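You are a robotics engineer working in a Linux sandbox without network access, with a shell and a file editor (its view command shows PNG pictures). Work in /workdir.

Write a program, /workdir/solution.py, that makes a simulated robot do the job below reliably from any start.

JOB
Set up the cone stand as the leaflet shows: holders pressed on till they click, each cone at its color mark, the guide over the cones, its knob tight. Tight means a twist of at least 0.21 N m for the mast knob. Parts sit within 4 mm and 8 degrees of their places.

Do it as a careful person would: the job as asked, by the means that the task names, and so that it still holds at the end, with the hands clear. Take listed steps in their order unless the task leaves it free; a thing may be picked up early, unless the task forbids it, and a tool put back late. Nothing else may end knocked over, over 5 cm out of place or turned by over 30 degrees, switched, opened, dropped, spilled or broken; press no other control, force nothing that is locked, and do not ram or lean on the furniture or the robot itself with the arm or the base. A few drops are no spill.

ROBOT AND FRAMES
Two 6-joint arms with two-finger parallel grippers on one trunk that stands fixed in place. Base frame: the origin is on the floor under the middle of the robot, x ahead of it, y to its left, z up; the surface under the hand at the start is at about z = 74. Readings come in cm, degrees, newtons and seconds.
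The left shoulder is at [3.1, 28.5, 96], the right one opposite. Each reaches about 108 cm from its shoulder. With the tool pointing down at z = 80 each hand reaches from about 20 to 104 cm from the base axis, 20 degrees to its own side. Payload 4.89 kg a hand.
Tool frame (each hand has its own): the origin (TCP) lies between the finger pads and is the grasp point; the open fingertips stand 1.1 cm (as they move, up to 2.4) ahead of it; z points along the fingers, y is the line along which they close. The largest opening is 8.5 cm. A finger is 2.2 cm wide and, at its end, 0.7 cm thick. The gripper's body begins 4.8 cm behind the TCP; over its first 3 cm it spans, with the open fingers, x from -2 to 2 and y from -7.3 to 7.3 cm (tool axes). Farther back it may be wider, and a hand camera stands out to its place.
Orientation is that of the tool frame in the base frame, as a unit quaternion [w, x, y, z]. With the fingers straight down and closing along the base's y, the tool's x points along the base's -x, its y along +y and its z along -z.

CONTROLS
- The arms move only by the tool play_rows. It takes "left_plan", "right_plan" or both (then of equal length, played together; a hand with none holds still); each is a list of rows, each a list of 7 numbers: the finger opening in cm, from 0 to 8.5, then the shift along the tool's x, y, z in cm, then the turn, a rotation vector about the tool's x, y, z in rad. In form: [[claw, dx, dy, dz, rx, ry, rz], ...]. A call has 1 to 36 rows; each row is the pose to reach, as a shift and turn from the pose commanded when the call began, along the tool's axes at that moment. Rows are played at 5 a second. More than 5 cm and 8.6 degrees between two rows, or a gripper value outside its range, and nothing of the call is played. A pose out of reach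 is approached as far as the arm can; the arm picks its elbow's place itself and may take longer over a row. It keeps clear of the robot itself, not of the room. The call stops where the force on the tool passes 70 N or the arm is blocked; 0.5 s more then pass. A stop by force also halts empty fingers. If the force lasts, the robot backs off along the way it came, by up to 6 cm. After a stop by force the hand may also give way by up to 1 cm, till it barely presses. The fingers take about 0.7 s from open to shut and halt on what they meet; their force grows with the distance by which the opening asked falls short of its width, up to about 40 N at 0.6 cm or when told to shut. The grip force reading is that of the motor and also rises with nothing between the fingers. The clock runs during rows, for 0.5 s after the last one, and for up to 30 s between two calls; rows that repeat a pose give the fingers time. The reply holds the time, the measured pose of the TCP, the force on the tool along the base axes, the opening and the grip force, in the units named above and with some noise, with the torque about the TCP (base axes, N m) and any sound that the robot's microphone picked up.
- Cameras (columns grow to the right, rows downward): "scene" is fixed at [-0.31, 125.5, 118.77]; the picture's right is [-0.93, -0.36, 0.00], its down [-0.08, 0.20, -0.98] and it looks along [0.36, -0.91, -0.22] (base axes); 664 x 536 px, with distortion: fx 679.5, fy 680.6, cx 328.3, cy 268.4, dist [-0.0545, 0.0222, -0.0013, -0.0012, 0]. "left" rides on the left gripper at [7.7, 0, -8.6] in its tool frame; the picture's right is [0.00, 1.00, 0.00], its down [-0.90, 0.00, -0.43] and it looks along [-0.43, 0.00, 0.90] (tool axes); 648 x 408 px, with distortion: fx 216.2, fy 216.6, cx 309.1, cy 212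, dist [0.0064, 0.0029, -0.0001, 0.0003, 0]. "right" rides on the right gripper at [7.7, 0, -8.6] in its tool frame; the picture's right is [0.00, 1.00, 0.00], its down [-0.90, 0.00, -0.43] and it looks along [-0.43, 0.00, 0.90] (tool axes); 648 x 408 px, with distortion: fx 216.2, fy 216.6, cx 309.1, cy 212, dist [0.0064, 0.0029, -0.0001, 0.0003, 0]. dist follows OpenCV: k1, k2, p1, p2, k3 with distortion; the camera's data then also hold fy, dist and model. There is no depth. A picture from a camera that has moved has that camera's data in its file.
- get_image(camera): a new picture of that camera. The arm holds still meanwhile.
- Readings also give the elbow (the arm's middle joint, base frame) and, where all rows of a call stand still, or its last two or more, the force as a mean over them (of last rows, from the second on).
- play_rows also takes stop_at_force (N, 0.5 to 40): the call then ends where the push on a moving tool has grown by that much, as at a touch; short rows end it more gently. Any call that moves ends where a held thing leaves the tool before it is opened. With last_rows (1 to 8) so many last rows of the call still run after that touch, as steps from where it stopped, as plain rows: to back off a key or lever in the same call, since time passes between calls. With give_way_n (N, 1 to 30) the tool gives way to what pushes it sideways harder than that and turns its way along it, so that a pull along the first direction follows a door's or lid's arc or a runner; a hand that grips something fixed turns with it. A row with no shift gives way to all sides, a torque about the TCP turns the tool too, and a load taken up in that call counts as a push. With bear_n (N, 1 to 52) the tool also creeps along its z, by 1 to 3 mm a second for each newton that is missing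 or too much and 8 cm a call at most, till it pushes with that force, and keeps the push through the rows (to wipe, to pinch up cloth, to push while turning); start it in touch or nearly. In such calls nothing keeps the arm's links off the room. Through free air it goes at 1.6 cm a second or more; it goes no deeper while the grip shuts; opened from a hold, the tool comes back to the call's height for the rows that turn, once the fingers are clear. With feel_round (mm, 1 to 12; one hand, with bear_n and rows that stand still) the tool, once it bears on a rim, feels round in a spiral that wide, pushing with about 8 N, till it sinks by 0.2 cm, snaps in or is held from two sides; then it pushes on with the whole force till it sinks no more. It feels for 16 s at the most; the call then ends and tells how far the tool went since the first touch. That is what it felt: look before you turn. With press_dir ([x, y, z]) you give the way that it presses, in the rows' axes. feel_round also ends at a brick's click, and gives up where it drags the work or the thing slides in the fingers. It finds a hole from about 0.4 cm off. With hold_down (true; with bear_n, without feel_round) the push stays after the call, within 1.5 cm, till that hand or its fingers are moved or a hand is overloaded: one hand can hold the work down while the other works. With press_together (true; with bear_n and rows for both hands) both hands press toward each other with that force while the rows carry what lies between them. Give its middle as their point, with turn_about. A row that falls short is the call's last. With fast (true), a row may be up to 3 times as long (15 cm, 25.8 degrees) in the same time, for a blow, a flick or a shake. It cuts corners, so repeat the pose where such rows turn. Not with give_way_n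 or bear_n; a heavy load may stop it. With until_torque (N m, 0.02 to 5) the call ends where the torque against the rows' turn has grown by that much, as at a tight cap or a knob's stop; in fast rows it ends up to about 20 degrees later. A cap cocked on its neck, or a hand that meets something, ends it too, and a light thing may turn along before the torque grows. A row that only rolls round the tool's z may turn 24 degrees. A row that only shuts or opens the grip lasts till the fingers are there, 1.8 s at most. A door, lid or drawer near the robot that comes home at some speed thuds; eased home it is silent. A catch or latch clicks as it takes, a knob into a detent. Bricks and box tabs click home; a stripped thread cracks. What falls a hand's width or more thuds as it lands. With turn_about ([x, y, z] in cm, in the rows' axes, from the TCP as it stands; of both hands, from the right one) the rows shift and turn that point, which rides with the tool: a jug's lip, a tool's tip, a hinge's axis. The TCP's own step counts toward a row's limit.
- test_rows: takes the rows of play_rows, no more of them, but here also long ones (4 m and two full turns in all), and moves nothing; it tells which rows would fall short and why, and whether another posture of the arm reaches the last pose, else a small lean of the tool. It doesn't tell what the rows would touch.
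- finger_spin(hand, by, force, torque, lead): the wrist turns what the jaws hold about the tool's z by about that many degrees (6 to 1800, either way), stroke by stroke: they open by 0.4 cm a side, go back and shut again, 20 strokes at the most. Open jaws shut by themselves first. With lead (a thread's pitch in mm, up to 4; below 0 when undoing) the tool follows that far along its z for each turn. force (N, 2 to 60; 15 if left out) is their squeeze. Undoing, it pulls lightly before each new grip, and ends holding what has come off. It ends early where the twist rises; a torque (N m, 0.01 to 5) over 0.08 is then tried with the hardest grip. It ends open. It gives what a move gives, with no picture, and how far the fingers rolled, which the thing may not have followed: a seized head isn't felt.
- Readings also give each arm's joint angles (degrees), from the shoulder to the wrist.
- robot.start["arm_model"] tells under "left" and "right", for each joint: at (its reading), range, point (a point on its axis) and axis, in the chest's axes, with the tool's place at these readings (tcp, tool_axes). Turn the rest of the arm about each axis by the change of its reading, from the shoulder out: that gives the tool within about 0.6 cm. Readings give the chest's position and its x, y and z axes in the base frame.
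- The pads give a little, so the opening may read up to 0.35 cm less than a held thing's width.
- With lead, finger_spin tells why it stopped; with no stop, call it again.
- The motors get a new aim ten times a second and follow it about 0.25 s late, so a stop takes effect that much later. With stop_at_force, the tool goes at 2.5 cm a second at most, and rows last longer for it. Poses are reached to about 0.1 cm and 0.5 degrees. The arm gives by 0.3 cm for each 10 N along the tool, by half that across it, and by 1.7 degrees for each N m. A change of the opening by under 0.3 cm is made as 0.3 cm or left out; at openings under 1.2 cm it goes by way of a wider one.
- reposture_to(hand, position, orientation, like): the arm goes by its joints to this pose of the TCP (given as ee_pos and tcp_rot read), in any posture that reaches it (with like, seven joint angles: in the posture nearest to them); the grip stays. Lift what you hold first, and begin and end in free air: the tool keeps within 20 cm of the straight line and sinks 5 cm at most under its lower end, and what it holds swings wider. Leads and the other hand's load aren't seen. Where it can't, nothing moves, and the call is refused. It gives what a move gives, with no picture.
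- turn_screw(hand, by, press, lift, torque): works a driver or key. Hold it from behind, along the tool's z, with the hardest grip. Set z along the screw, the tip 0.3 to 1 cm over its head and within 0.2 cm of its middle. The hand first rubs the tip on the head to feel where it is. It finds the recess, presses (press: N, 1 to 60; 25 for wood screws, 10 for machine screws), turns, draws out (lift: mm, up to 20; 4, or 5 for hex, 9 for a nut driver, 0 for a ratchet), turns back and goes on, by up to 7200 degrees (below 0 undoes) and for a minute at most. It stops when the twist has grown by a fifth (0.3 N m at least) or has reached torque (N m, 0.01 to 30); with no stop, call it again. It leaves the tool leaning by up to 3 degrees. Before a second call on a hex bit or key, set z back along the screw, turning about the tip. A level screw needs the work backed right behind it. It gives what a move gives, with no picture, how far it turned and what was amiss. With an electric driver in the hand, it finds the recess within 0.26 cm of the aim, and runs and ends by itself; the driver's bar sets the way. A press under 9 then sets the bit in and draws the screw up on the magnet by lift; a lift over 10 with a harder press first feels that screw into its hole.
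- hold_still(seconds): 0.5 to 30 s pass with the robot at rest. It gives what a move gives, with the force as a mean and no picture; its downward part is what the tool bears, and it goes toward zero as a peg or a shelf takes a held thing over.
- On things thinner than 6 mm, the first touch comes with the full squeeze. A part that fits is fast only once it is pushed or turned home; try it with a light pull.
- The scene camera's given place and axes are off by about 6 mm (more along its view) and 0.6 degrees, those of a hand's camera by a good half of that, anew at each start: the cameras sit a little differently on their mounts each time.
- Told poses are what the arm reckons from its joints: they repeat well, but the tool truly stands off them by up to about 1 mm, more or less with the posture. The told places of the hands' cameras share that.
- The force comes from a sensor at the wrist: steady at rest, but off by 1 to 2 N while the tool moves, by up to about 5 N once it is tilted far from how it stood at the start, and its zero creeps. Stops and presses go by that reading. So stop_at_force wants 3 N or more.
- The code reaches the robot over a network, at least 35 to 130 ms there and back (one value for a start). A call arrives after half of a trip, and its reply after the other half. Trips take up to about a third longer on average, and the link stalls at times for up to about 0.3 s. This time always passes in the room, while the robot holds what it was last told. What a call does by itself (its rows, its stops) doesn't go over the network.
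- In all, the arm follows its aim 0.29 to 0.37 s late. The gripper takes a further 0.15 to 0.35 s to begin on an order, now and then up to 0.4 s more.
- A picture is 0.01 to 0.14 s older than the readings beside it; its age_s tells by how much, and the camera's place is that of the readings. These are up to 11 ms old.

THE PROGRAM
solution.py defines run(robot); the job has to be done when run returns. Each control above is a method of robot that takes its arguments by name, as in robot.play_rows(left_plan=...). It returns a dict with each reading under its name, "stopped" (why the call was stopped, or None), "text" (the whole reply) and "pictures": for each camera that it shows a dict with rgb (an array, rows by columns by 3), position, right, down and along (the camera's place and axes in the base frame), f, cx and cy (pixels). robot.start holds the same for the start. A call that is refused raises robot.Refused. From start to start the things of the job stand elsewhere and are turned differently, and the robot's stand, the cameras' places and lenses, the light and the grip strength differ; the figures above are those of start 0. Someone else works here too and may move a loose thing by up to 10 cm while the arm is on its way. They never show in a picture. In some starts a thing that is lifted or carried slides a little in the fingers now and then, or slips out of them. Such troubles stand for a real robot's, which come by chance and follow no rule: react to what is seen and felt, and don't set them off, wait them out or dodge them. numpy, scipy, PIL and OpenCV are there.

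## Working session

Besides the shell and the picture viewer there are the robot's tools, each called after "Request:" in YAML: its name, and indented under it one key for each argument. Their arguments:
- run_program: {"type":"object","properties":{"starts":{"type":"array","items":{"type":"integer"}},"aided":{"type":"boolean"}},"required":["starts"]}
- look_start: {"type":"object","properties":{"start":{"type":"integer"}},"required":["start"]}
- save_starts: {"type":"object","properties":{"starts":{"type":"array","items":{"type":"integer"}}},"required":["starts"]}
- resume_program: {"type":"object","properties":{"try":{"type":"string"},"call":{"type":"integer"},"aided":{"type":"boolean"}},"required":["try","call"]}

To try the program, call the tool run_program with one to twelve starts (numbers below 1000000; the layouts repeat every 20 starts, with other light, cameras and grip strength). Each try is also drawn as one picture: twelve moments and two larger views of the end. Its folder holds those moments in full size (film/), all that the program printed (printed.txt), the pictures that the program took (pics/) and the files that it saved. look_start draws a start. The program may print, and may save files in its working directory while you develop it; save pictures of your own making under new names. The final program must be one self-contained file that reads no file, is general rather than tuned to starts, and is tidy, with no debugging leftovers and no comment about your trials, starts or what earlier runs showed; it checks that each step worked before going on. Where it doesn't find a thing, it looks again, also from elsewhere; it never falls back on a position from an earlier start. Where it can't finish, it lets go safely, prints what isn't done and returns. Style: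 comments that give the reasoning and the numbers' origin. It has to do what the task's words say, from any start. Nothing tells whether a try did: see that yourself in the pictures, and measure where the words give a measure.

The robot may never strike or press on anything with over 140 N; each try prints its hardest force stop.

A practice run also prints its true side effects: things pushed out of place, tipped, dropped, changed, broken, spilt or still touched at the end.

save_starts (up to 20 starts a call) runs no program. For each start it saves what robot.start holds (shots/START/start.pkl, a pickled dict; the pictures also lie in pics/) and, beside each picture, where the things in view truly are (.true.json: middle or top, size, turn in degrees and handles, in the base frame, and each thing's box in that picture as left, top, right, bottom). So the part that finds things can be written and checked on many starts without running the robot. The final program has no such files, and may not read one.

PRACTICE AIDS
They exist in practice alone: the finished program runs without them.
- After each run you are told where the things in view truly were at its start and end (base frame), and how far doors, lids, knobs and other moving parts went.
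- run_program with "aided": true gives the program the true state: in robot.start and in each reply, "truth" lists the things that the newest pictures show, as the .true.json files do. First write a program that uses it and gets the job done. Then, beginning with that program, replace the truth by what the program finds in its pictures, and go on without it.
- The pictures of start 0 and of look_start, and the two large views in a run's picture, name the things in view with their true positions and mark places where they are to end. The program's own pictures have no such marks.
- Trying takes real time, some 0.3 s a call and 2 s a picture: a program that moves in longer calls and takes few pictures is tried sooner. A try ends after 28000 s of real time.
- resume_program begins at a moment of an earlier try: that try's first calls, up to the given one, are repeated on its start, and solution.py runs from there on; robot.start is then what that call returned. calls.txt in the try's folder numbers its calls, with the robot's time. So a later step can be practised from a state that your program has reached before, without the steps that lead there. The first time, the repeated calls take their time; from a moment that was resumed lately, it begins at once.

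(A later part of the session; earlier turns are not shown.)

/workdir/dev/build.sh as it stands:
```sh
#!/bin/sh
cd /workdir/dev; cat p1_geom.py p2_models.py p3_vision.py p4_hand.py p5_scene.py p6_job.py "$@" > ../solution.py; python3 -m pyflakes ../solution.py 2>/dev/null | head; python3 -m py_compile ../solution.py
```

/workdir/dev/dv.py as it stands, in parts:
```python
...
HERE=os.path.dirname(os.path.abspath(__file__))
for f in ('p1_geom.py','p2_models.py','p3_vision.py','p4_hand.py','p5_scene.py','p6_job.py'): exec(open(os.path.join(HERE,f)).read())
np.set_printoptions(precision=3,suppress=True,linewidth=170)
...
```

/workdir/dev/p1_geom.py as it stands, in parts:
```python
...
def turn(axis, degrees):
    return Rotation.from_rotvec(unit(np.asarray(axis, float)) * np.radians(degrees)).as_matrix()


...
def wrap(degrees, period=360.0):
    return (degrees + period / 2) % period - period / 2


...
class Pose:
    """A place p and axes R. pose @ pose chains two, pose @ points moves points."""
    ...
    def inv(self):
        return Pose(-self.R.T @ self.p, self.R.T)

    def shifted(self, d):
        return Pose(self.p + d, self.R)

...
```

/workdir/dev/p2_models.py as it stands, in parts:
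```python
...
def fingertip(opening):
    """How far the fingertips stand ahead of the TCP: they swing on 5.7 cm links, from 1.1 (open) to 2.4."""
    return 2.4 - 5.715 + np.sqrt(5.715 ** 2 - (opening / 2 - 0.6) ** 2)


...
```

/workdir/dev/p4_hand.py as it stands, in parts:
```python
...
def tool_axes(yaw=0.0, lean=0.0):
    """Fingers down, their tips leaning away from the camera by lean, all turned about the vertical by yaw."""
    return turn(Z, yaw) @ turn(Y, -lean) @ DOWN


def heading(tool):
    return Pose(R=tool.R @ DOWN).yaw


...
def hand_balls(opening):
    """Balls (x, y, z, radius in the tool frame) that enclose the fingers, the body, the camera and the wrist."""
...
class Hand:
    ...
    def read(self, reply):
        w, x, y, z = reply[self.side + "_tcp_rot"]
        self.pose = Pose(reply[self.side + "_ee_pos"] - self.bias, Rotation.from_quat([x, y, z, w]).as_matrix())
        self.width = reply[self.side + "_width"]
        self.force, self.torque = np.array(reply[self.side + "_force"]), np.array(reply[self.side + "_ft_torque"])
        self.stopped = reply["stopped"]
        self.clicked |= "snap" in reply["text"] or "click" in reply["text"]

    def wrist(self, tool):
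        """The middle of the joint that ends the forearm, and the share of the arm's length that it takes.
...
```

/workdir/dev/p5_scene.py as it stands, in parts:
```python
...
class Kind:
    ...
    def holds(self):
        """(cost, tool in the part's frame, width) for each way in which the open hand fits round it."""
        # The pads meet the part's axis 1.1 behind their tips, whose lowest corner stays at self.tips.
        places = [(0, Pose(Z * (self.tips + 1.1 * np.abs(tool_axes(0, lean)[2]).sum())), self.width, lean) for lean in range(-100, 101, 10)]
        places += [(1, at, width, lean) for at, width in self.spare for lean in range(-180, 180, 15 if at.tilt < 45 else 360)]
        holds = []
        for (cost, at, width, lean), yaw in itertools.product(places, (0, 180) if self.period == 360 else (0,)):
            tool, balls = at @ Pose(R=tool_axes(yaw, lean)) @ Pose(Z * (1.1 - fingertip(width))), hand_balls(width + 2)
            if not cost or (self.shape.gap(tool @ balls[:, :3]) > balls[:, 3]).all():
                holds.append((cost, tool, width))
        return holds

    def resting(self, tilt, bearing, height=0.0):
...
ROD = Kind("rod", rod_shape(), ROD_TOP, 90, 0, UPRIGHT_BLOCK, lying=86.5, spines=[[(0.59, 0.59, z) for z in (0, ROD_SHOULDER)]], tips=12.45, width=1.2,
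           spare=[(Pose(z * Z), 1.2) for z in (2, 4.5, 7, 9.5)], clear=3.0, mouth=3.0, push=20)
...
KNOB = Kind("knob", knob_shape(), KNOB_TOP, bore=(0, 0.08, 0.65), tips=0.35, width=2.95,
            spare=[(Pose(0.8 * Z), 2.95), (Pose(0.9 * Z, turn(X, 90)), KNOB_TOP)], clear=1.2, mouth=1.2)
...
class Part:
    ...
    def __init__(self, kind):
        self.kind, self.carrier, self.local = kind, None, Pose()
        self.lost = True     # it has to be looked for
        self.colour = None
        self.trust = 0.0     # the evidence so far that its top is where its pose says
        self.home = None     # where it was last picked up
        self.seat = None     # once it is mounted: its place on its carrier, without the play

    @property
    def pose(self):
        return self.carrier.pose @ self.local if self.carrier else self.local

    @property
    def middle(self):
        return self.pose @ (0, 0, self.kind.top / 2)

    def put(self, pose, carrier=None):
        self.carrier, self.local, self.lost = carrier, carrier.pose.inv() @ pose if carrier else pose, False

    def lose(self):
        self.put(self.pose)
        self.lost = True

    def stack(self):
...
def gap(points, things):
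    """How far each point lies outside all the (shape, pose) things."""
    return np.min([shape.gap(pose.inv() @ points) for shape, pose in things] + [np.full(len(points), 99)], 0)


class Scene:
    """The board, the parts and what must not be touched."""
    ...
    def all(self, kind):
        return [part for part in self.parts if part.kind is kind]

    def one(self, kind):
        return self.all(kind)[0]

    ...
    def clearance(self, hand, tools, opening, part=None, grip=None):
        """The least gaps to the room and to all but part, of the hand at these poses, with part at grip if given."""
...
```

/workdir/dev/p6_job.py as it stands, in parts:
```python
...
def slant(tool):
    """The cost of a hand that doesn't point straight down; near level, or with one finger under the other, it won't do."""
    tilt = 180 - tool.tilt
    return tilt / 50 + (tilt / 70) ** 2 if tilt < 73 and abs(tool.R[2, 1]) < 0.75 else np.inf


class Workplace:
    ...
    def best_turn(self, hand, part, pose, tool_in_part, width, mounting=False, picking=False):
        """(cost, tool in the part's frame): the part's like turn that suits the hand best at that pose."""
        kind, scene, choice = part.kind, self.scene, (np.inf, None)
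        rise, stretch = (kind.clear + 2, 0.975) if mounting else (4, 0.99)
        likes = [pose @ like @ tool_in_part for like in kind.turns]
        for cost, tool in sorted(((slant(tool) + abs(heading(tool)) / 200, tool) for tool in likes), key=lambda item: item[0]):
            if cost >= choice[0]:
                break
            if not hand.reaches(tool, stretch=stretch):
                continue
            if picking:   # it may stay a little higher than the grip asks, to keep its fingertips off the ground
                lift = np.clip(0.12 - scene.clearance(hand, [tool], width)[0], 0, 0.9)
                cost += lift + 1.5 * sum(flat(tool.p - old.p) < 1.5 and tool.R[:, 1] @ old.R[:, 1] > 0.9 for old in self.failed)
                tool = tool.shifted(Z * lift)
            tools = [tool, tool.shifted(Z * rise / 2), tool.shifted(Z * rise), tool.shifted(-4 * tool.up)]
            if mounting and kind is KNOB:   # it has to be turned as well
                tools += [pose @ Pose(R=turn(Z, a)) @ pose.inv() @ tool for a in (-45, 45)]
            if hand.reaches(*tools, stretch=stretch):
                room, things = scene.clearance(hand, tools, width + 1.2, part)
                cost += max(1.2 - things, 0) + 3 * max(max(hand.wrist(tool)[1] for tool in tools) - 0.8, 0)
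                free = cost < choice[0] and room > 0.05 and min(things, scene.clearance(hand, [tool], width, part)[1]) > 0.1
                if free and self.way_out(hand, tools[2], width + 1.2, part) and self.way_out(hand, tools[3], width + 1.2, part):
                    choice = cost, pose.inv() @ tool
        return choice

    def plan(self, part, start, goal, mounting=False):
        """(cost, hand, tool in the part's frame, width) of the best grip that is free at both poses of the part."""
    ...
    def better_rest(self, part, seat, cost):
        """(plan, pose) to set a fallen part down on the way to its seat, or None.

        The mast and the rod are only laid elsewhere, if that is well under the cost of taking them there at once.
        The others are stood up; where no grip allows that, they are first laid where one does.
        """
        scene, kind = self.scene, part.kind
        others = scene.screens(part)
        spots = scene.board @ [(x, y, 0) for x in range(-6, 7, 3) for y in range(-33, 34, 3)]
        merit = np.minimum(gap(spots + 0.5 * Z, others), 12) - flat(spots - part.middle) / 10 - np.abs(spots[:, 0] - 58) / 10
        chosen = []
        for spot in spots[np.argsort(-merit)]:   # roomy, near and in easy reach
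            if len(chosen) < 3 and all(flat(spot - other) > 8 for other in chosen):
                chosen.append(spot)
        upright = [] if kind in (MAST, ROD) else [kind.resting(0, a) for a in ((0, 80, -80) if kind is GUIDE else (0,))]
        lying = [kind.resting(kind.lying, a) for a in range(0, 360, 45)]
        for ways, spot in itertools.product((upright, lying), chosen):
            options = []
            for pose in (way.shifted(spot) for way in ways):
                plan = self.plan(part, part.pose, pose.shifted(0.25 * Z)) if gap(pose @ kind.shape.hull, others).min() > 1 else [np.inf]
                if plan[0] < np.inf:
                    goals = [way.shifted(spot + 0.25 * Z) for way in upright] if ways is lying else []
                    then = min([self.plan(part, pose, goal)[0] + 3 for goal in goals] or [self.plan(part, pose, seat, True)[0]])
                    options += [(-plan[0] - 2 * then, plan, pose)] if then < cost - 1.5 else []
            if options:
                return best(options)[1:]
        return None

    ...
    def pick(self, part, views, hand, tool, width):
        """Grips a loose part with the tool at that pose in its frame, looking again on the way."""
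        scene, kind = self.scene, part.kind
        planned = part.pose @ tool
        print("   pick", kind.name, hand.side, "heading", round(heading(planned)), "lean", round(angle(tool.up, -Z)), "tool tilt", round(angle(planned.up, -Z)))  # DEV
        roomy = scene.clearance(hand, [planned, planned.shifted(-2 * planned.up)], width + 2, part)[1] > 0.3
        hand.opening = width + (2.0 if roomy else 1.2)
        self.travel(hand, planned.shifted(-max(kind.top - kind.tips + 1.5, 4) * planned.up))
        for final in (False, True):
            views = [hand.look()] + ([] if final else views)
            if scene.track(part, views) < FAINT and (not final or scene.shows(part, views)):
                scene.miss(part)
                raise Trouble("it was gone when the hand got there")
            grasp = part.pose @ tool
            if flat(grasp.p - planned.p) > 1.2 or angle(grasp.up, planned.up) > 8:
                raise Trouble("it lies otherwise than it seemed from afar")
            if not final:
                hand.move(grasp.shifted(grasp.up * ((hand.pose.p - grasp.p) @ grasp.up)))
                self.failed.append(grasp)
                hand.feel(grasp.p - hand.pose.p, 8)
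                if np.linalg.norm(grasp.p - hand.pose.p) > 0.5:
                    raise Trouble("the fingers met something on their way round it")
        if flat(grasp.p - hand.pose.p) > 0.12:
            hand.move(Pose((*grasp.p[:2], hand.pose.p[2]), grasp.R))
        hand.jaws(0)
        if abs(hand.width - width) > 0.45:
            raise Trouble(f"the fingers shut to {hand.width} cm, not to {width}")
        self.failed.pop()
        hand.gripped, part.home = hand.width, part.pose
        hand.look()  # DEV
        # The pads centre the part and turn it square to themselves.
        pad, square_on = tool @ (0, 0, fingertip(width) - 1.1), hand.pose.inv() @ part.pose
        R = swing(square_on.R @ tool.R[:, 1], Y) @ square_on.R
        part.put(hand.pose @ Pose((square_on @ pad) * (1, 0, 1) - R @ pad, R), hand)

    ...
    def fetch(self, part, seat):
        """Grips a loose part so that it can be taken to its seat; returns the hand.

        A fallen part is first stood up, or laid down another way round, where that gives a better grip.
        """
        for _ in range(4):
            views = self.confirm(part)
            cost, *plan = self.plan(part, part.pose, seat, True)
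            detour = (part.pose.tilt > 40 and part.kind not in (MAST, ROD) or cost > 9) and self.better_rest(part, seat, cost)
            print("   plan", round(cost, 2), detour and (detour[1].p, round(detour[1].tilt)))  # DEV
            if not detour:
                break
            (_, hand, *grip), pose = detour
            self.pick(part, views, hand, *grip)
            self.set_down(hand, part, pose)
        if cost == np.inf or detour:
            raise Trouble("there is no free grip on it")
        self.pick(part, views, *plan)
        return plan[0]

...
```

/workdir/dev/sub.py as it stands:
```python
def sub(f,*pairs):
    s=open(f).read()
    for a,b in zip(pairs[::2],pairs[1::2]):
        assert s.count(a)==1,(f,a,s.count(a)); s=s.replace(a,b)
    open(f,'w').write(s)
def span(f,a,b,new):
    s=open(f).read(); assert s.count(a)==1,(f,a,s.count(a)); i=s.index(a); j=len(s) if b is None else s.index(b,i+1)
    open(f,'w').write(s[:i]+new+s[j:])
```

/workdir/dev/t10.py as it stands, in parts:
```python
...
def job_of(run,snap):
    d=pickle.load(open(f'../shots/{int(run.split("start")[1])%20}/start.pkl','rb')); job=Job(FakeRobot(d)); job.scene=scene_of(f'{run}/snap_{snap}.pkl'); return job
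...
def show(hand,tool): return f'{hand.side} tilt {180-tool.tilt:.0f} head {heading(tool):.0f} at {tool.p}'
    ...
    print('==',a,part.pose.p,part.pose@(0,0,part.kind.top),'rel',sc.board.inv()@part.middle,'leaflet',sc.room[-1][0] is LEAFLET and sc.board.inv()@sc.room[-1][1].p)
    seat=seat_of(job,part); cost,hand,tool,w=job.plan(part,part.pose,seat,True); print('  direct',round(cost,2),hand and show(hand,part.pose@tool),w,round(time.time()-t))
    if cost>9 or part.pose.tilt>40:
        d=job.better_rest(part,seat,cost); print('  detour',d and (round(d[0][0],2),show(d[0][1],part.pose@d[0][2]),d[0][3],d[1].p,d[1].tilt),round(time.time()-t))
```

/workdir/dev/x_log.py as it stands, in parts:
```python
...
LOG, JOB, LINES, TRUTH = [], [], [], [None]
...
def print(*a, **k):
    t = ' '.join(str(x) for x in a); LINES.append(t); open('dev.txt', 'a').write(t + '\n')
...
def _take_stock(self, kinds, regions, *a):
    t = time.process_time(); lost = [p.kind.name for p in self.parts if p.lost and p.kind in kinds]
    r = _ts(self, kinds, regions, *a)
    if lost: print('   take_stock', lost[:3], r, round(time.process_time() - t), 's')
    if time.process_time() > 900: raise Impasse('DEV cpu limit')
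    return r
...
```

```bash
cd /workdir/dev; cat > /tmp/v.py <<'EOF'
import os,sys; os.chdir('/workdir/dev'); __file__='/workdir/dev/t10.py'
exec(open('t10.py').read().split("if __name__")[0])
job=job_of('026_start16',538); sc=job.scene; part=sc.one(ROD); part.lost=False; print(part.pose.R)
n=0
for extra,tool,w in ROD.holds:
    for like in ROD.turns:
        t=part.pose@like@tool
        if slant(t)<1.2 and abs(heading(t))<120:
            for h in job.hands:
                print(h.side,extra,np.round(tool.p,1),round(180-t.tilt),round(heading(t)),t.p,round(h.wrist(t)[1],3),round(h.wrist(t.shifted(4*Z))[1],3),np.round(sc.clearance(h,[t],w+1.2,part),2),np.round(sc.clearance(h,[t],w,part),2))
EOF
python3 /tmp/v.py | grep right
```

```text
right 0 [-1.1  0.  14.6] 40 -44 [94.111 -9.968 76.393] 0.964 0.964 [-0.83  5.89] [-0.57  5.89]
right 0 [-1.2  0.  14.3] 34 -46 [93.89  -9.765 76.481] 0.933 0.933 [-0.74  4.61] [-0.49  4.61]
right 0 [-1.3  0.  14. ] 29 -49 [93.646 -9.506 76.535] 0.908 0.908 [-0.62  3.69] [-0.37  3.69]
right 0 [-1.3  0.  13.6] 28 -51 [93.388 -9.201 76.556] 0.889 0.889 [-0.47  2.49] [-0.22  2.49]
right 0 [-1.3  0.  13.5] 29 -54 [93.363 -9.155 76.539] 0.878 0.877 [-0.61  2.04] [-0.36  2.04]
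right 1 [-1.1  0.   2.7] 40 -44 [86.606 -0.666 76.484] 0.902 0.902 [-1.07 -0.01] [-0.98  0.27]
right 1 [-1.3  0.   2.3] 31 -47 [86.363 -0.46  76.602] 0.868 0.869 [-1.12 -1.96] [-0.87 -1.96]
right 1 [-1.3  0.   2. ] 28 -51 [86.136 -0.212 76.644] 0.848 0.848 [-0.99 -1.24] [-0.74 -1.24]
right 1 [-1.3  0.   1.7] 31 -55 [85.941  0.063 76.607] 0.844 0.842 [-1.11 -3.72] [-0.86 -3.72]
right 1 [-1.1  0.   1.4] 40 -59 [85.79   0.346 76.494] 0.856 0.853 [-1.08 -3.84] [-0.97 -3.84]
right 1 [-1.1  0.   5.2] 40 -44 [88.176 -2.611 76.465] 0.914 0.914 [-0.93  1.87] [-0.51  1.87]
right 1 [-1.3  0.   4.8] 31 -47 [87.933 -2.406 76.583] 0.878 0.878 [-0.91 -0.32] [-0.6  -0.32]
right 1 [-1.3  0.   4.5] 28 -51 [87.706 -2.157 76.625] 0.855 0.855 [-1.   -1.49] [-0.75 -1.49]
right 1 [-1.3  0.   4.2] 31 -55 [87.51  -1.882 76.588] 0.849 0.847 [-1.13 -1.63] [-0.88 -1.63]
right 1 [-1.1  0.   3.9] 40 -59 [87.36  -1.6   76.475] 0.859 0.856 [-1.06 -3.81] [-0.99 -3.81]
right 1 [-1.1  0.   7.6] 40 -44 [89.746 -4.557 76.446] 0.926 0.926 [-0.77  1.71] [-0.52  1.71]
right 1 [-1.3  0.   7.3] 31 -47 [89.503 -4.352 76.564] 0.888 0.888 [-0.63  1.79] [-0.38  1.79]
right 1 [-1.3  0.   7. ] 28 -51 [89.275 -4.103 76.606] 0.863 0.863 [-0.42 -0.37] [-0.17 -0.37]
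right 1 [-1.3  0.   6.7] 31 -55 [89.08  -3.828 76.569] 0.855 0.853 [-0.62 -2.21] [-0.37 -2.21]
right 1 [-1.1  0.   6.4] 40 -59 [88.93  -3.545 76.456] 0.863 0.86 [-0.76 -3.25] [-0.51 -3.25]
right 1 [-1.1  0.  10.2] 40 -44 [91.316 -6.503 76.427] 0.939 0.939 [-0.79  3.31] [-0.54  3.31]
right 1 [-1.3  0.   9.8] 31 -47 [91.072 -6.297 76.545] 0.899 0.899 [-0.65  1.89] [-0.4   1.89]
right 1 [-1.3  0.   9.5] 28 -51 [90.845 -6.049 76.587] 0.872 0.872 [-0.44  1.53] [-0.19  1.53]
right 1 [-1.3  0.   9.2] 31 -55 [90.65  -5.774 76.55 ] 0.862 0.86 [-0.64 -0.63] [-0.39 -0.63]
right 1 [-1.1  0.   8.8] 40 -59 [90.499 -5.491 76.437] 0.868 0.865 [-0.79 -2.95] [-0.53 -2.95]
```

```bash
cd /workdir/dev; cat > /tmp/e3.py <<'EOF'
import sys; sys.path.insert(0,'/workdir/dev')
from sub import *
sub('p6_job.py','''                lift = np.clip(0.12 - scene.clearance(hand, [tool], width)[0], 0, 0.9)
''','''                lift = np.clip(0.12 - min(scene.clearance(hand, [tool], width + more)[0] for more in (0, 1.2)), 0, 0.9)
''','''self.plan(part, part.pose, pose.shifted(0.25 * Z))''','''self.plan(part, part.squared, pose.shifted(0.25 * Z))''',
'''self.plan(part, part.pose, seat, True)''','''self.plan(part, part.squared, seat, True)''',
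'''        planned = part.pose @ tool
''','''        planned = part.squared @ tool
''','''        roomy = scene.clearance(hand, [planned, planned.shifted(-2 * planned.up)], width + 2, part)[1] > 0.3
        hand.opening = width + (2.0 if roomy else 1.2)
''','''        room, things = scene.clearance(hand, [planned, planned.shifted(-2 * planned.up)], width + 2, part)
        hand.opening = width + (2.0 if room > 0.05 and things > 0.3 else 1.2)
''','''            grasp = part.pose @ tool
''','''            tool = max((like @ tool for like in kind.turns), key=lambda tool: np.sum((part.squared @ tool).R * planned.R))
            grasp = part.squared @ tool
''','''hand.pose.inv() @ part.pose
        R =''','''hand.pose.inv() @ part.squared
        R =''')
sub('p5_scene.py','''    def put(self, pose, carrier=None):''','''    @property
    def squared(self):
        """The pose to grip it by: a fallen square bar that lies on an edge is rolled onto a face by the pads."""
        pose = self.pose
        roll = wrap(np.degrees(np.arctan2(pose.R[2, 1], pose.R[2, 0])), 90)
        return pose @ Pose(R=turn(Z, roll)) if self.kind.period == 90 and 45 < pose.tilt < 135 else pose

    def put(self, pose, carrier=None):''')
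sub('t10.py','job.plan(part,part.pose','job.plan(part,part.squared',"hand and show(hand,part.pose@","hand and show(hand,part.squared@","show(d[0][1],part.pose@","show(d[0][1],part.squared@")
EOF
python3 /tmp/e3.py; python3 t10.py 026_start16:538:rod 026_start15:806:knob
cat > /tmp/v.py <<'EOF'
import os,sys; os.chdir('/workdir/dev'); __file__='/workdir/dev/t10.py'
exec(open('t10.py').read().split("if __name__")[0])
job=job_of('026_start15',806); sc=job.scene; part=sc.one(KNOB); part.lost=False
for extra,tool,w in KNOB.holds:
    for like in KNOB.turns:
        t=part.pose@like@tool
        if slant(t)<0.7 and abs(heading(t))<160:
            for h in job.hands[1:]:
                print(h.side,extra,w,np.round(tool.p,1),round(180-t.tilt),round(heading(t)),t.p,round(h.wrist(t)[1],3),np.round(sc.clearance(h,[t],w+1.2,part),2),np.round(sc.clearance(h,[t.shifted(.9*Z)],w+1.2,part),2))
EOF
python3 /tmp/v.py | head -50
```

```text
== 026_start16:538:rod [85.345  1.731 75.508] [ 95.109 -10.371  75.39 ] rel [ 18.493 -10.258   0.565] leaflet [25.513  1.603 -0.833]
  direct inf None None 0
  detour (np.float64(4.98), 'right tilt 15 head 129 at [91.105 -5.408 76.754]', 1.2, array([65.484, 25.012, 75.452]), np.float64(86.5)) 6
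== 026_start15:806:knob [88.474  2.68  75.524] [89.494  1.161 75.538] rel [17.65  -4.146  0.628] leaflet [19.311 -2.204 -0.837]
  direct inf None None 1
  detour None 33
right 0 2.95 [1.2 0.  1.4] 18 125 [89.52   1.694 76.706] 1.098 [-1.91 -2.95] [-1.51 -2.91]
right 0 2.95 [1.2 0.  1.4] 10 124 [89.259  1.519 76.749] 1.014 [-1.41 -3.75] [-1.01 -3.75]
right 0 2.95 [1.2 0.  1.4] 18 123 [88.998  1.344 76.708] 0.937 [-1.16 -2.75] [-0.76 -2.7 ]
right 0 2.95 [1.2 0.  1.5] 15 124 [89.546  1.664 76.724] 1.105 [-3.2   0.53] [-2.8   0.57]
right 0 2.95 [1.2 0.  1.5] 0 124 [89.281  1.486 76.768] 1.019 [-1.23 -1.39] [-0.93 -1.4 ]
right 0 2.95 [1.2 0.  1.5] 15 124 [89.016  1.308 76.727] 0.94 [-1.11 -0.1 ] [-0.71 -0.08]
right 0 2.95 [1.2 0.  1.8] 18 123 [89.758  1.339 76.709] 1.112 [-4.63  1.99] [-4.23  1.99]
right 0 2.95 [1.2 0.  1.8] 10 124 [89.497  1.164 76.752] 1.026 [-2.75  1.16] [-2.35  1.16]
right 0 2.95 [1.2 0.  1.8] 18 125 [89.237  0.988 76.712] 0.948 [-1.21  0.81] [-0.81  0.92]
right 0 2.95 [1.2 0.  2.2] 25 121 [89.938  1.045 76.658] 1.119 [-5.94  2.04] [-5.54  2.04]
right 0 2.95 [1.2 0.  2.2] 20 124 [89.689  0.879 76.699] 1.037 [-4.44  2.  ] [-4.04  2.  ]
right 0 2.95 [1.2 0.  2.2] 24 127 [89.44   0.711 76.66 ] 0.96 [-3.16  1.51] [-2.76  1.51]
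right 0 2.95 [-1.2  0.   2.2] 20 -56 [89.689  0.879 76.699] 1.037 [-1.91  0.58] [-1.52  0.58]
right 0 2.95 [-1.2  0.   2.2] 24 -53 [89.44   0.711 76.66 ] 0.96 [-1.25 -0.64] [-0.86 -0.62]
right 0 2.95 [-1.2  0.   2.2] 25 -59 [89.938  1.045 76.658] 1.119 [-3.8   2.04] [-3.4   2.04]
right 0 2.95 [-1.2  0.   1.8] 10 -56 [89.497  1.164 76.752] 1.026 [-1.4  -0.79] [-1.   -0.78]
right 0 2.95 [-1.2  0.   1.8] 18 -55 [89.237  0.988 76.712] 0.948 [-1.21 -2.7 ] [-0.81 -2.68]
right 0 2.95 [-1.2  0.   1.8] 18 -57 [89.758  1.339 76.709] 1.112 [-2.5   1.78] [-2.1   1.78]
right 0 2.95 [-1.2  0.   1.5] 0 -56 [89.281  1.486 76.768] 1.019 [-1.23 -1.85] [-0.93 -1.87]
right 0 2.95 [-1.2  0.   1.5] 15 -56 [89.016  1.308 76.727] 0.94 [-1.11 -3.49] [-0.71 -3.51]
right 0 2.95 [-1.2  0.   1.5] 15 -56 [89.546  1.664 76.724] 1.105 [-2.02  0.24] [-1.62  0.24]
right 0 2.95 [-1.2  0.   1.4] 10 -56 [89.259  1.519 76.749] 1.014 [-1.41 -3.75] [-1.01 -3.75]
right 0 2.95 [-1.2  0.   1.4] 18 -57 [88.998  1.344 76.708] 0.937 [-1.16 -2.75] [-0.76 -2.7 ]
right 0 2.95 [-1.2  0.   1.4] 18 -55 [89.52   1.694 76.706] 1.098 [-1.75 -2.95] [-1.36 -2.91]
right 1 2.95 [1.2 0.  1.1] 21 122 [89.352  1.932 76.681] 1.114 [-4.82  1.28] [-4.42  1.28]
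right 1 2.95 [1.2 0.  1.1] 15 124 [89.096  1.761 76.723] 1.029 [-3.12  0.95] [-2.73  1.32]
right 1 2.95 [1.2 0.  1.1] 21 126 [88.841  1.589 76.684] 0.951 [-1.68  0.43] [-1.28  0.85]
right 1 2.95 [-1.2  0.   1.1] 15 -56 [89.096  1.761 76.723] 1.029 [-1.17 -0.63] [-0.78 -0.63]
right 1 2.95 [-1.2  0.   1.1] 21 -54 [88.841  1.589 76.684] 0.951 [-0.76 -2.4 ] [-0.36 -2.38]
right 1 2.95 [-1.2  0.   1.1] 21 -58 [89.352  1.932 76.681] 1.114 [-2.26  1.28] [-1.86  1.28]
right 1 1.83 [0.  1.3 0.9] 15 -146 [89.252  2.129 76.777] inf [-5.14  0.07] [-4.75  0.11]
right 1 1.83 [0.  1.3 0.9] 0 -146 [88.974  1.943 76.822] inf [-2.19 -1.7 ] [-1.79 -1.7 ]
right 1 1.83 [0.  1.3 0.9] 15 -146 [88.697  1.757 76.779] inf [-0.48  0.26] [-0.08  0.28]
```

```bash
cd /workdir/dev; cat > /tmp/e4.py <<'EOF'
import sys; sys.path.insert(0,'/workdir/dev')
from sub import *
span('p5_scene.py','''        places = [(0, Pose(Z * (self.tips''','''        return holds''','''        places = [(0, Pose(Z * (self.tips + 1.1 * np.abs(tool_axes(0, lean)[2]).sum())), self.width, lean) for lean in range(-100, 101, 10)]
        places += [(1, at, width, lean) for at, width in self.spare for lean in range(-180, 180, 15 if at.tilt < 45 else 360)]
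        holds = []
        for cost, at, width, lean in places:
            for yaw in (0, 180) if self.period == 360 or at.tilt > 45 else (0,):   # else one of its like turns does that
                tool, balls = at @ Pose(R=tool_axes(yaw, lean)) @ Pose(Z * (1.1 - fingertip(width))), hand_balls(width + 2)
                if not cost or (self.shape.gap(tool @ balls[:, :3]) > balls[:, 3]).all():
                    holds.append((cost, tool, width))
''')
open('x_log.py','a').write('''
_NM = dict(base='cone stand base', guide='thread guide', cone='thread cone', mast='lower mast', rod='mast rod', holder='cone holder', knob='mast knob')
def _true(part):
    seen = {}
    for e in LOG[-4:]:
        t = e.get('truth') or []
        for th in (t['things'] if isinstance(t, dict) else t):
            if th['name'] == _NM[part.kind.name]: seen[tuple(np.round(th['centre']))] = th
    return sorted(seen.values(), key=lambda th: np.linalg.norm(th['centre'] - part.middle))
_place0 = Scene.place
def _place(self, part, pose, views):
    _place0(self, part, pose, views)
    for th in _true(part)[:1]: print('   truth', part.kind.name, 'off', np.round(part.middle - th['centre'], 1), 'tilt', th['tilt'], 'at', th['centre'])
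Scene.place = _place
''')
sub('x_log.py',"""    if time.process_time() > 900""","""    for p in self.parts:
        if p.lost and p.kind in kinds and len(kinds) > 2: print('   unfound', p.kind.name, [(th['centre'], th['tilt']) for th in _true(p)])
    if time.process_time() > 1500""")
EOF
python3 /tmp/e4.py; python3 t10.py 026_start15:806:knob; ./build.sh x_log.py x_drop.py
```

```text
== 026_start15:806:knob [88.474  2.68  75.524] [89.494  1.161 75.538] rel [17.65  -4.146  0.628] leaflet [19.311 -2.204 -0.837]
  direct inf None None 0
  detour None 30
```

Request:
run_program:
  starts: [0,15,16,17,18,3]
  aided: true

```text
start 0: the program crashed; ended at 225 s after 130 calls; force stops 0; side effects: none; picture: runs/027_start0/film.png
truly, at the start (base frame, cm): cone stand base middle [62.6, 6.7, 78.7], turned -90.0 degrees; thread cone middle [59.7, 44.8, 80.6], turned 145.0 degrees; thread cone middle [50.7, 28.5, 80.6], turned 177.0 degrees; thread cone middle [60.8, 30.3, 80.6], turned 144.0 degrees; thread cone middle [47.8, 43.5, 80.6], turned 114.0 degrees; lower mast middle [66.7, -15.3, 81.9], turned -90.0 degrees; mast rod middle [66.8, -23.3, 82.7], turned -90.0 degrees; thread guide middle [47.0, 6.6, 77.0], turned -90.0 degrees; cone holder middle [46.5, -26.8, 77.1], turned 90.0 degrees; cone holder middle [42.8, -34.9, 77.1], turned 17.0 degrees; cone holder middle [56.5, -16.0, 77.1], turned 45.0 degrees; cone holder middle [59.7, -30.9, 77.1], turned 136.0 degrees; mast knob middle [48.7, -11.9, 75.8], turned 90.0 degrees; cone stand board middle [56.0, 6.6, 75.6], turned -90.0 degrees; cone stand leaflet middle [86.6, 5.5, 87.3], turned -85.0 degrees
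truly, at the end (base frame, cm): cone stand base middle [62.6, 6.7, 78.7], turned -90.0 degrees; thread cone middle [59.7, 44.8, 80.6], turned 145.0 degrees; thread cone middle [50.7, 28.5, 80.6], turned 177.0 degrees; thread cone middle [60.8, 30.3, 80.6], turned 144.0 degrees; thread cone middle [47.8, 43.5, 80.6], turned 114.0 degrees; lower mast middle [66.7, -15.3, 81.9], turned -90.0 degrees; mast rod middle [66.8, -23.3, 82.7], turned -90.0 degrees; thread guide middle [47.0, 6.6, 77.0], turned -90.0 degrees; cone holder middle [49.2, -4.0, 77.1], turned 61.0 degrees; cone holder middle [42.8, -34.9, 77.1], turned 17.0 degrees; cone holder middle [60.6, 17.9, 78.8], turned 45.0 degrees; cone holder middle [59.7, -30.9, 77.1], turned 136.0 degrees; mast knob middle [48.7, -11.9, 75.8], turned 90.0 degrees; cone stand board middle [56.0, 6.6, 75.6], turned -90.0 degrees; cone stand leaflet middle [86.6, 5.5, 87.3], turned -85.0 degrees
pecks 0 
Trouble with the holder: DROPPED at [51. -1. 85.].
Traceback (most recent call last):
  File "solution.py", line 1898, in run
    def run(robot): devrun(lambda: _run(Counted(robot)))
                    ~~~~~~^^^^^^^^^^^^^^^^^^^^^^^^^^^^^^
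  File "solution.py", line 1894, in devrun
    try: f()
         ~^^
  File "solution.py", line 1898, in <lambda>
    def run(robot): devrun(lambda: _run(Counted(robot)))
                                   ~~~~^^^^^^^^^^^^^^^^
  File "solution.py", line 1819, in run
    job.assemble()
    ~~~~~~~~~~~~^^
  File "solution.py", line 1805, in assemble
    holders = [self.step(HOLDER, base, (0, y, PLATE_TOP)) for y in PIN_Y]
               ~~~~~~~~~^^^^^^^^^^^^^^^^^^^^^^^^^^^^^^^^^
  File "solution.py", line 1779, in step
    self.restock((base if base.lost else part).middle)
    ~~~~~~~~~~~~^^^^^^^^^^^^^^^^^^^^^^^^^^^^^^^^^^^^^^
  File "solution.py", line 1383, in restock
    if near and scene.shows(part, views) and scene.track(part, views) < FAIR:
                                             ~~~~~~~~~~~^^^^^^^^^^^^^
  File "solution.py", line 1157, in track
    score, pose = self.refine(kind, part.pose, views, part)
                  ~~~~~~~~~~~^^^^^^^^^^^^^^^^^^^^^^^^^^^^^^
  File "solution.py", line 1100, in refine
    height = heights[np.abs(heights - pose.p[2]).argmin()]
                     ~~~~~~~~~~~~~~~~~~~~~~~~~~~~~~~~~~^^
ValueError: attempt to get argmin of an empty sequence

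start 15: the program crashed; ended at 617 s after 335 calls; force stops 0; side effects: none; picture: runs/027_start15/film.png
truly, at the start (base frame, cm): cone stand base middle [78.0, 6.0, 78.7], turned -90.0 degrees; thread cone middle [77.6, 46.5, 80.6], turned 52.0 degrees; thread cone middle [60.7, 30.4, 80.6], turned -168.0 degrees; thread cone middle [72.9, 28.1, 80.6], turned -176.0 degrees; thread cone middle [65.1, 46.9, 80.6], turned 71.0 degrees; lower mast middle [82.0, -16.0, 81.9], turned -90.0 degrees; mast rod middle [82.0, -24.0, 82.7], turned -90.0 degrees; thread guide middle [62.5, 6.0, 77.0], turned -90.0 degrees; cone holder middle [66.4, -20.8, 77.1], turned 72.0 degrees; cone holder middle [59.2, -34.8, 77.1], turned -101.0 degrees; cone holder middle [75.2, -21.6, 77.1], turned -152.0 degrees; cone holder middle [75.6, -31.5, 77.1], turned -50.0 degrees; mast knob middle [69.4, -13.0, 75.8], turned -19.0 degrees; cone stand board middle [71.5, 6.0, 75.6], turned -90.0 degrees
truly, at the end (base frame, cm): cone stand base middle [78.1, 6.0, 78.7], turned -90.0 degrees; thread cone middle [76.2, 17.2, 82.7], turned 52.0 degrees; thread cone middle [64.3, 17.6, 80.6], turned -145.0 degrees; thread cone middle [72.9, 28.1, 80.6], turned -176.0 degrees; thread cone middle [65.1, 46.9, 80.6], turned 71.0 degrees; lower mast middle [82.0, -16.0, 81.9], turned -90.0 degrees; mast rod middle [82.0, -24.0, 82.7], turned -90.0 degrees; thread guide middle [62.5, 6.0, 77.0], turned -90.0 degrees; cone holder middle [76.2, 9.8, 78.8], turned 42.0 degrees; cone holder middle [76.3, -5.2, 78.7], turned -78.0 degrees; cone holder middle [76.2, 17.3, 78.7], turned -63.0 degrees; cone holder middle [76.3, 2.3, 78.8], turned -95.0 degrees; mast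 knob middle [69.4, -13.0, 75.8], turned -19.0 degrees; cone stand board middle [71.5, 6.0, 75.6], turned -90.0 degrees; cone stand leaflet middle [99.9, 3.4, 87.3], turned -93.0 degrees
pecks 0 0 0 0 0 
Trouble with the holder: DROPPED at [ 69. -14.  82.].
Trouble with the cone: DROPPED at [68. 15. 92.].
Traceback (most recent call last):
  File "solution.py", line 1898, in run
    def run(robot): devrun(lambda: _run(Counted(robot)))
                    ~~~~~~^^^^^^^^^^^^^^^^^^^^^^^^^^^^^^
  File "solution.py", line 1894, in devrun
    try: f()
         ~^^
  File "solution.py", line 1898, in <lambda>
    def run(robot): devrun(lambda: _run(Counted(robot)))
                                   ~~~~^^^^^^^^^^^^^^^^
  File "solution.py", line 1819, in run
    job.assemble()
    ~~~~~~~~~~~~^^
  File "solution.py", line 1807, in assemble
    self.step(CONE, holder, (0, 0, FLANGE_TOP), self.next_cone)
    ~~~~~~~~~^^^^^^^^^^^^^^^^^^^^^^^^^^^^^^^^^^^^^^^^^^^^^^^^^^
  File "solution.py", line 1779, in step
    self.restock((base if base.lost else part).middle)
    ~~~~~~~~~~~~^^^^^^^^^^^^^^^^^^^^^^^^^^^^^^^^^^^^^^
  File "solution.py", line 1383, in restock
    if near and scene.shows(part, views) and scene.track(part, views) < FAIR:
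                                             ~~~~~~~~~~~^^^^^^^^^^^^^
  File "solution.py", line 1157, in track
    score, pose = self.refine(kind, part.pose, views, part)
                  ~~~~~~~~~~~^^^^^^^^^^^^^^^^^^^^^^^^^^^^^^
  File "solution.py", line 1100, in refine
    height = heights[np.abs(heights - pose.p[2]).argmin()]
                     ~~~~~~~~~~~~~~~~~~~~~~~~~~~~~~~~~~^^
ValueError: attempt to get argmin of an empty sequence

start 16: the program crashed; ended at 274 s after 147 calls; force stops 0; side effects: none; picture: runs/027_start16/film.png
truly, at the start (base frame, cm): cone stand base middle [77.1, 3.4, 78.7], turned -87.0 degrees; thread cone middle [70.8, 38.1, 80.6], turned 158.0 degrees; thread cone middle [65.5, 29.3, 80.6], turned -102.0 degrees; thread cone middle [80.4, 27.1, 80.6], turned 98.0 degrees; thread cone middle [66.2, 47.4, 80.6], turned -42.0 degrees; lower mast middle [82.0, -16.0, 81.9], turned -90.0 degrees; mast rod middle [82.0, -24.0, 82.7], turned -90.0 degrees; thread guide middle [62.5, 6.0, 77.0], turned -90.0 degrees; cone holder middle [54.0, -23.1, 76.8], turned -81.0 degrees; cone holder middle [61.4, -31.6, 77.1], turned 128.0 degrees; cone holder middle [72.9, -16.6, 77.1], turned -9.0 degrees; cone holder middle [69.8, -32.1, 77.1], turned 123.0 degrees; mast knob middle [62.5, -11.8, 75.8], turned -145.0 degrees; cone stand board middle [71.5, 6.0, 75.6], turned -90.0 degrees
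truly, at the end (base frame, cm): cone stand base middle [77.2, 3.4, 78.7], turned -87.0 degrees; thread cone middle [70.8, 38.1, 80.6], turned 158.0 degrees; thread cone middle [65.5, 29.3, 80.6], turned -102.0 degrees; thread cone middle [80.4, 27.1, 80.6], turned 98.0 degrees; thread cone middle [66.2, 47.4, 80.6], turned -42.0 degrees; lower mast middle [82.0, -16.0, 81.9], turned -90.0 degrees; mast rod middle [82.0, -24.0, 82.7], turned -90.0 degrees; thread guide middle [62.5, 6.0, 77.0], turned -90.0 degrees; cone holder middle [54.0, -23.1, 76.8], turned -81.0 degrees; cone holder middle [61.4, -31.6, 77.1], turned 128.0 degrees; cone holder middle [74.7, 14.5, 78.8], turned -6.0 degrees; cone holder middle [69.8, -32.1, 77.1], turned 123.0 degrees; mast knob middle [62.5, -11.8, 75.8], turned -145.0 degrees
pecks 0 
Trouble with the holder: it isn't where it was.
Traceback (most recent call last):
  File "solution.py", line 1898, in run
    def run(robot): devrun(lambda: _run(Counted(robot)))
                    ~~~~~~^^^^^^^^^^^^^^^^^^^^^^^^^^^^^^
  File "solution.py", line 1894, in devrun
    try: f()
         ~^^
  File "solution.py", line 1898, in <lambda>
    def run(robot): devrun(lambda: _run(Counted(robot)))
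                                   ~~~~^^^^^^^^^^^^^^^^
  File "solution.py", line 1819, in run
    job.assemble()
    ~~~~~~~~~~~~^^
  File "solution.py", line 1805, in assemble
    holders = [self.step(HOLDER, base, (0, y, PLATE_TOP)) for y in PIN_Y]
               ~~~~~~~~~^^^^^^^^^^^^^^^^^^^^^^^^^^^^^^^^^
  File "solution.py", line 1779, in step
    self.restock((base if base.lost else part).middle)
    ~~~~~~~~~~~~^^^^^^^^^^^^^^^^^^^^^^^^^^^^^^^^^^^^^^
  File "solution.py", line 1383, in restock
    if near and scene.shows(part, views) and scene.track(part, views) < FAIR:
                                             ~~~~~~~~~~~^^^^^^^^^^^^^
  File "solution.py", line 1157, in track
    score, pose = self.refine(kind, part.pose, views, part)
                  ~~~~~~~~~~~^^^^^^^^^^^^^^^^^^^^^^^^^^^^^^
  File "solution.py", line 1100, in refine
    height = heights[np.abs(heights - pose.p[2]).argmin()]
                     ~~~~~~~~~~~~~~~~~~~~~~~~~~~~~~~~~~^^
ValueError: attempt to get argmin of an empty sequence

start 17: the program crashed; ended at 567 s after 346 calls; force stops 0; side effects: none; picture: runs/027_start17/film.png
truly, at the start (base frame, cm): cone stand base middle [68.4, 11.0, 78.7], turned -90.0 degrees; thread cone middle [70.4, 48.8, 80.6], turned 25.0 degrees; thread cone middle [50.9, 34.7, 80.6], turned -105.0 degrees; thread cone middle [69.6, 37.9, 80.6], turned -59.0 degrees; thread cone middle [54.3, 48.0, 80.6], turned -76.0 degrees; lower mast middle [72.5, -11.0, 81.9], turned -90.0 degrees; mast rod middle [72.5, -19.0, 82.7], turned -90.0 degrees; thread guide middle [52.8, 10.9, 77.0], turned -90.0 degrees; cone holder middle [48.9, -15.3, 77.1], turned -11.0 degrees; cone holder middle [47.4, -30.2, 77.1], turned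 177.0 degrees; cone holder middle [62.6, -12.8, 77.1], turned -167.0 degrees; cone holder middle [64.4, -29.5, 77.1], turned 178.0 degrees; mast knob middle [54.4, -7.6, 75.8], turned 90.0 degrees; cone stand board middle [61.8, 11.0, 75.6], turned -90.0 degrees
truly, at the end (base frame, cm): cone stand base middle [68.4, 11.0, 78.7], turned -90.0 degrees; thread cone middle [66.6, 22.2, 82.7], turned 25.0 degrees; thread cone middle [60.0, 27.7, 77.1], turned -47.0 degrees; thread cone middle [69.6, 37.9, 80.6], turned -59.0 degrees; thread cone middle [54.3, 48.0, 80.6], turned -76.0 degrees; lower mast middle [72.5, -11.0, 81.9], turned -90.0 degrees; mast rod middle [72.5, -19.0, 82.7], turned -90.0 degrees; thread guide middle [53.4, 11.1, 77.0], turned -86.0 degrees; cone holder middle [66.6, 14.7, 78.7], turned -55.0 degrees; cone holder middle [66.7, -0.3, 78.8], turned 47.0 degrees; cone holder middle [66.5, 22.2, 78.7], turned -167.0 degrees; cone holder middle [66.6, 7.2, 78.8], turned 117.0 degrees; mast knob middle [54.5, -7.6, 75.8], turned 90.0 degrees; cone stand board middle [61.9, 11.0, 75.6], turned -90.0 degrees
pecks 0 0 0 0 0 
Trouble with the holder: DROPPED at [ 57. -20.  81.].
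Trouble with the holder: stopped in row 9 (right hand): the held thing left the tool.
Trouble with the cone: DROPPED at [55. 22. 91.].
Traceback (most recent call last):
  File "solution.py", line 1898, in run
    def run(robot): devrun(lambda: _run(Counted(robot)))
                    ~~~~~~^^^^^^^^^^^^^^^^^^^^^^^^^^^^^^
  File "solution.py", line 1894, in devrun
    try: f()
         ~^^
  File "solution.py", line 1898, in <lambda>
    def run(robot): devrun(lambda: _run(Counted(robot)))
                                   ~~~~^^^^^^^^^^^^^^^^
  File "solution.py", line 1819, in run
    job.assemble()
    ~~~~~~~~~~~~^^
  File "solution.py", line 1807, in assemble
    self.step(CONE, holder, (0, 0, FLANGE_TOP), self.next_cone)
    ~~~~~~~~~^^^^^^^^^^^^^^^^^^^^^^^^^^^^^^^^^^^^^^^^^^^^^^^^^^
  File "solution.py", line 1779, in step
    self.restock((base if base.lost else part).middle)
    ~~~~~~~~~~~~^^^^^^^^^^^^^^^^^^^^^^^^^^^^^^^^^^^^^^
  File "solution.py", line 1383, in restock
    if near and scene.shows(part, views) and scene.track(part, views) < FAIR:
                                             ~~~~~~~~~~~^^^^^^^^^^^^^
  File "solution.py", line 1157, in track
    score, pose = self.refine(kind, part.pose, views, part)
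                  ~~~~~~~~~~~^^^^^^^^^^^^^^^^^^^^^^^^^^^^^^
  File "solution.py", line 1100, in refine
    height = heights[np.abs(heights - pose.p[2]).argmin()]
                     ~~~~~~~~~~~~~~~~~~~~~~~~~~~~~~~~~~^^
ValueError: attempt to get argmin of an empty sequence

start 18: the program crashed; ended at 243 s after 137 calls; force stops 0; side effects: none; picture: runs/027_start18/film.png
truly, at the start (base frame, cm): cone stand base middle [78.1, 11.0, 78.7], turned -90.0 degrees; thread cone middle [78.9, 47.2, 80.6], turned -134.0 degrees; thread cone middle [56.9, 39.7, 80.6], turned -168.0 degrees; thread cone middle [68.7, 32.0, 80.6], turned 94.0 degrees; thread cone middle [66.5, 46.0, 80.6], turned 79.0 degrees; lower mast middle [82.0, -11.0, 81.9], turned -90.0 degrees; mast rod middle [82.0, -19.0, 82.7], turned -90.0 degrees; thread guide middle [62.5, 11.0, 77.0], turned -90.0 degrees; cone holder middle [63.0, -19.0, 77.1], turned 9.0 degrees; cone holder middle [57.2, -27.2, 77.1], turned -128.0 degrees; cone holder middle [73.7, -13.5, 77.1], turned -154.0 degrees; cone holder middle [69.7, -27.9, 77.1], turned 20.0 degrees; mast knob middle [54.8, -8.1, 75.5], turned -18.0 degrees; cone stand board middle [71.5, 11.0, 75.6], turned -90.0 degrees
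truly, at the end (base frame, cm): cone stand base middle [78.1, 11.0, 78.7], turned -90.0 degrees; thread cone middle [78.9, 47.2, 80.6], turned -134.0 degrees; thread cone middle [56.9, 39.7, 80.6], turned -168.0 degrees; thread cone middle [68.7, 32.0, 80.6], turned 94.0 degrees; thread cone middle [66.5, 46.0, 80.6], turned 78.0 degrees; lower mast middle [82.0, -11.0, 81.9], turned -90.0 degrees; thread guide middle [62.5, 11.0, 77.0], turned -90.0 degrees; cone holder middle [65.3, -3.4, 76.7], turned 94.0 degrees; cone holder middle [57.2, -27.2, 77.1], turned -128.0 degrees; cone holder middle [76.2, 22.2, 78.7], turned 176.0 degrees; cone holder middle [69.7, -27.9, 77.1], turned 20.0 degrees; mast knob middle [54.8, -8.1, 75.5], turned -18.0 degrees; cone stand board middle [71.5, 11.0, 75.6], turned -90.0 degrees; cone stand leaflet middle [105.7, 6.4, 87.3], turned -85.0 degrees
pecks 0 
Trouble with the holder: DROPPED at [62. -2. 84.].
Traceback (most recent call last):
  File "solution.py", line 1898, in run
    def run(robot): devrun(lambda: _run(Counted(robot)))
                    ~~~~~~^^^^^^^^^^^^^^^^^^^^^^^^^^^^^^
  File "solution.py", line 1894, in devrun
    try: f()
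         ~^^
  File "solution.py", line 1898, in <lambda>
    def run(robot): devrun(lambda: _run(Counted(robot)))
                                   ~~~~^^^^^^^^^^^^^^^^
  File "solution.py", line 1819, in run
    job.assemble()
    ~~~~~~~~~~~~^^
  File "solution.py", line 1805, in assemble
    holders = [self.step(HOLDER, base, (0, y, PLATE_TOP)) for y in PIN_Y]
               ~~~~~~~~~^^^^^^^^^^^^^^^^^^^^^^^^^^^^^^^^^
  File "solution.py", line 1779, in step
    self.restock((base if base.lost else part).middle)
    ~~~~~~~~~~~~^^^^^^^^^^^^^^^^^^^^^^^^^^^^^^^^^^^^^^
  File "solution.py", line 1383, in restock
    if near and scene.shows(part, views) and scene.track(part, views) < FAIR:
                                             ~~~~~~~~~~~^^^^^^^^^^^^^
  File "solution.py", line 1157, in track
    score, pose = self.refine(kind, part.pose, views, part)
                  ~~~~~~~~~~~^^^^^^^^^^^^^^^^^^^^^^^^^^^^^^
  File "solution.py", line 1100, in refine
    height = heights[np.abs(heights - pose.p[2]).argmin()]
                     ~~~~~~~~~~~~~~~~~~~~~~~~~~~~~~~~~~^^
ValueError: attempt to get argmin of an empty sequence

start 3: the program crashed; ended at 455 s after 290 calls; force stops 0; side effects: none; picture: runs/027_start3/film.png
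truly, at the start (base frame, cm): cone stand base middle [67.8, -2.4, 78.7], turned -90.0 degrees; thread cone middle [65.2, 37.8, 80.6], turned -118.0 degrees; thread cone middle [48.3, 20.9, 80.6], turned -25.0 degrees; thread cone middle [66.1, 22.6, 80.6], turned -7.0 degrees; thread cone middle [53.7, 34.1, 80.6], turned 58.0 degrees; lower mast middle [71.9, -24.4, 81.9], turned -90.0 degrees; mast rod middle [72.0, -32.4, 82.7], turned -90.0 degrees; thread guide middle [52.3, -2.5, 77.0], turned -90.0 degrees; cone holder middle [45.5, -27.7, 77.1], turned -64.0 degrees; cone holder middle [46.1, -42.7, 77.1], turned 74.0 degrees; cone holder middle [59.7, -27.3, 77.1], turned 14.0 degrees; cone holder middle [58.3, -40.4, 77.1], turned 14.0 degrees; mast knob middle [47.3, -19.1, 75.8], turned -160.0 degrees; cone stand board middle [61.3, -2.5, 75.6], turned -90.0 degrees
truly, at the end (base frame, cm): cone stand base middle [67.9, -2.4, 78.7], turned -90.0 degrees; thread cone middle [65.9, 8.7, 82.7], turned -118.0 degrees; thread cone middle [57.5, 6.3, 78.0], turned -152.0 degrees; thread cone middle [66.2, 22.6, 80.6], turned -7.0 degrees; thread cone middle [53.7, 34.1, 80.6], turned 58.0 degrees; lower mast middle [71.9, -24.4, 81.9], turned -90.0 degrees; mast rod middle [72.0, -32.4, 82.7], turned -90.0 degrees; thread guide middle [52.3, -2.5, 77.0], turned -90.0 degrees; cone holder middle [66.0, 1.3, 78.8], turned -98.0 degrees; cone holder middle [66.1, -13.7, 78.8], turned -3.0 degrees; cone holder middle [66.0, 8.8, 78.7], turned 14.0 degrees; cone holder middle [66.0, -6.2, 78.8], turned -17.0 degrees; mast knob middle [47.3, -19.1, 75.8], turned -160.0 degrees; cone stand leaflet middle [94.4, -0.6, 87.3], turned -97.0 degrees; cone stand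 board middle [61.3, -2.5, 75.6], turned -90.0 degrees
pecks 0 0 0 0 0 
Trouble with the holder: DROPPED at [ 62. -20.  86.].
Trouble with the cone: DROPPED at [66.  1. 94.].
Traceback (most recent call last):
  File "solution.py", line 1898, in run
    def run(robot): devrun(lambda: _run(Counted(robot)))
                    ~~~~~~^^^^^^^^^^^^^^^^^^^^^^^^^^^^^^
  File "solution.py", line 1894, in devrun
    try: f()
         ~^^
  File "solution.py", line 1898, in <lambda>
    def run(robot): devrun(lambda: _run(Counted(robot)))
                                   ~~~~^^^^^^^^^^^^^^^^
  File "solution.py", line 1819, in run
    job.assemble()
    ~~~~~~~~~~~~^^
  File "solution.py", line 1807, in assemble
    self.step(CONE, holder, (0, 0, FLANGE_TOP), self.next_cone)
    ~~~~~~~~~^^^^^^^^^^^^^^^^^^^^^^^^^^^^^^^^^^^^^^^^^^^^^^^^^^
  File "solution.py", line 1779, in step
    self.restock((base if base.lost else part).middle)
    ~~~~~~~~~~~~^^^^^^^^^^^^^^^^^^^^^^^^^^^^^^^^^^^^^^
  File "solution.py", line 1383, in restock
    if near and scene.shows(part, views) and scene.track(part, views) < FAIR:
                                             ~~~~~~~~~~~^^^^^^^^^^^^^
  File "solution.py", line 1157, in track
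    score, pose = self.refine(kind, part.pose, views, part)
                  ~~~~~~~~~~~^^^^^^^^^^^^^^^^^^^^^^^^^^^^^^
  File "solution.py", line 1100, in refine
    height = heights[np.abs(heights - pose.p[2]).argmin()]
                     ~~~~~~~~~~~~~~~~~~~~~~~~~~~~~~~~~~^^
ValueError: attempt to get argmin of an empty sequence
```

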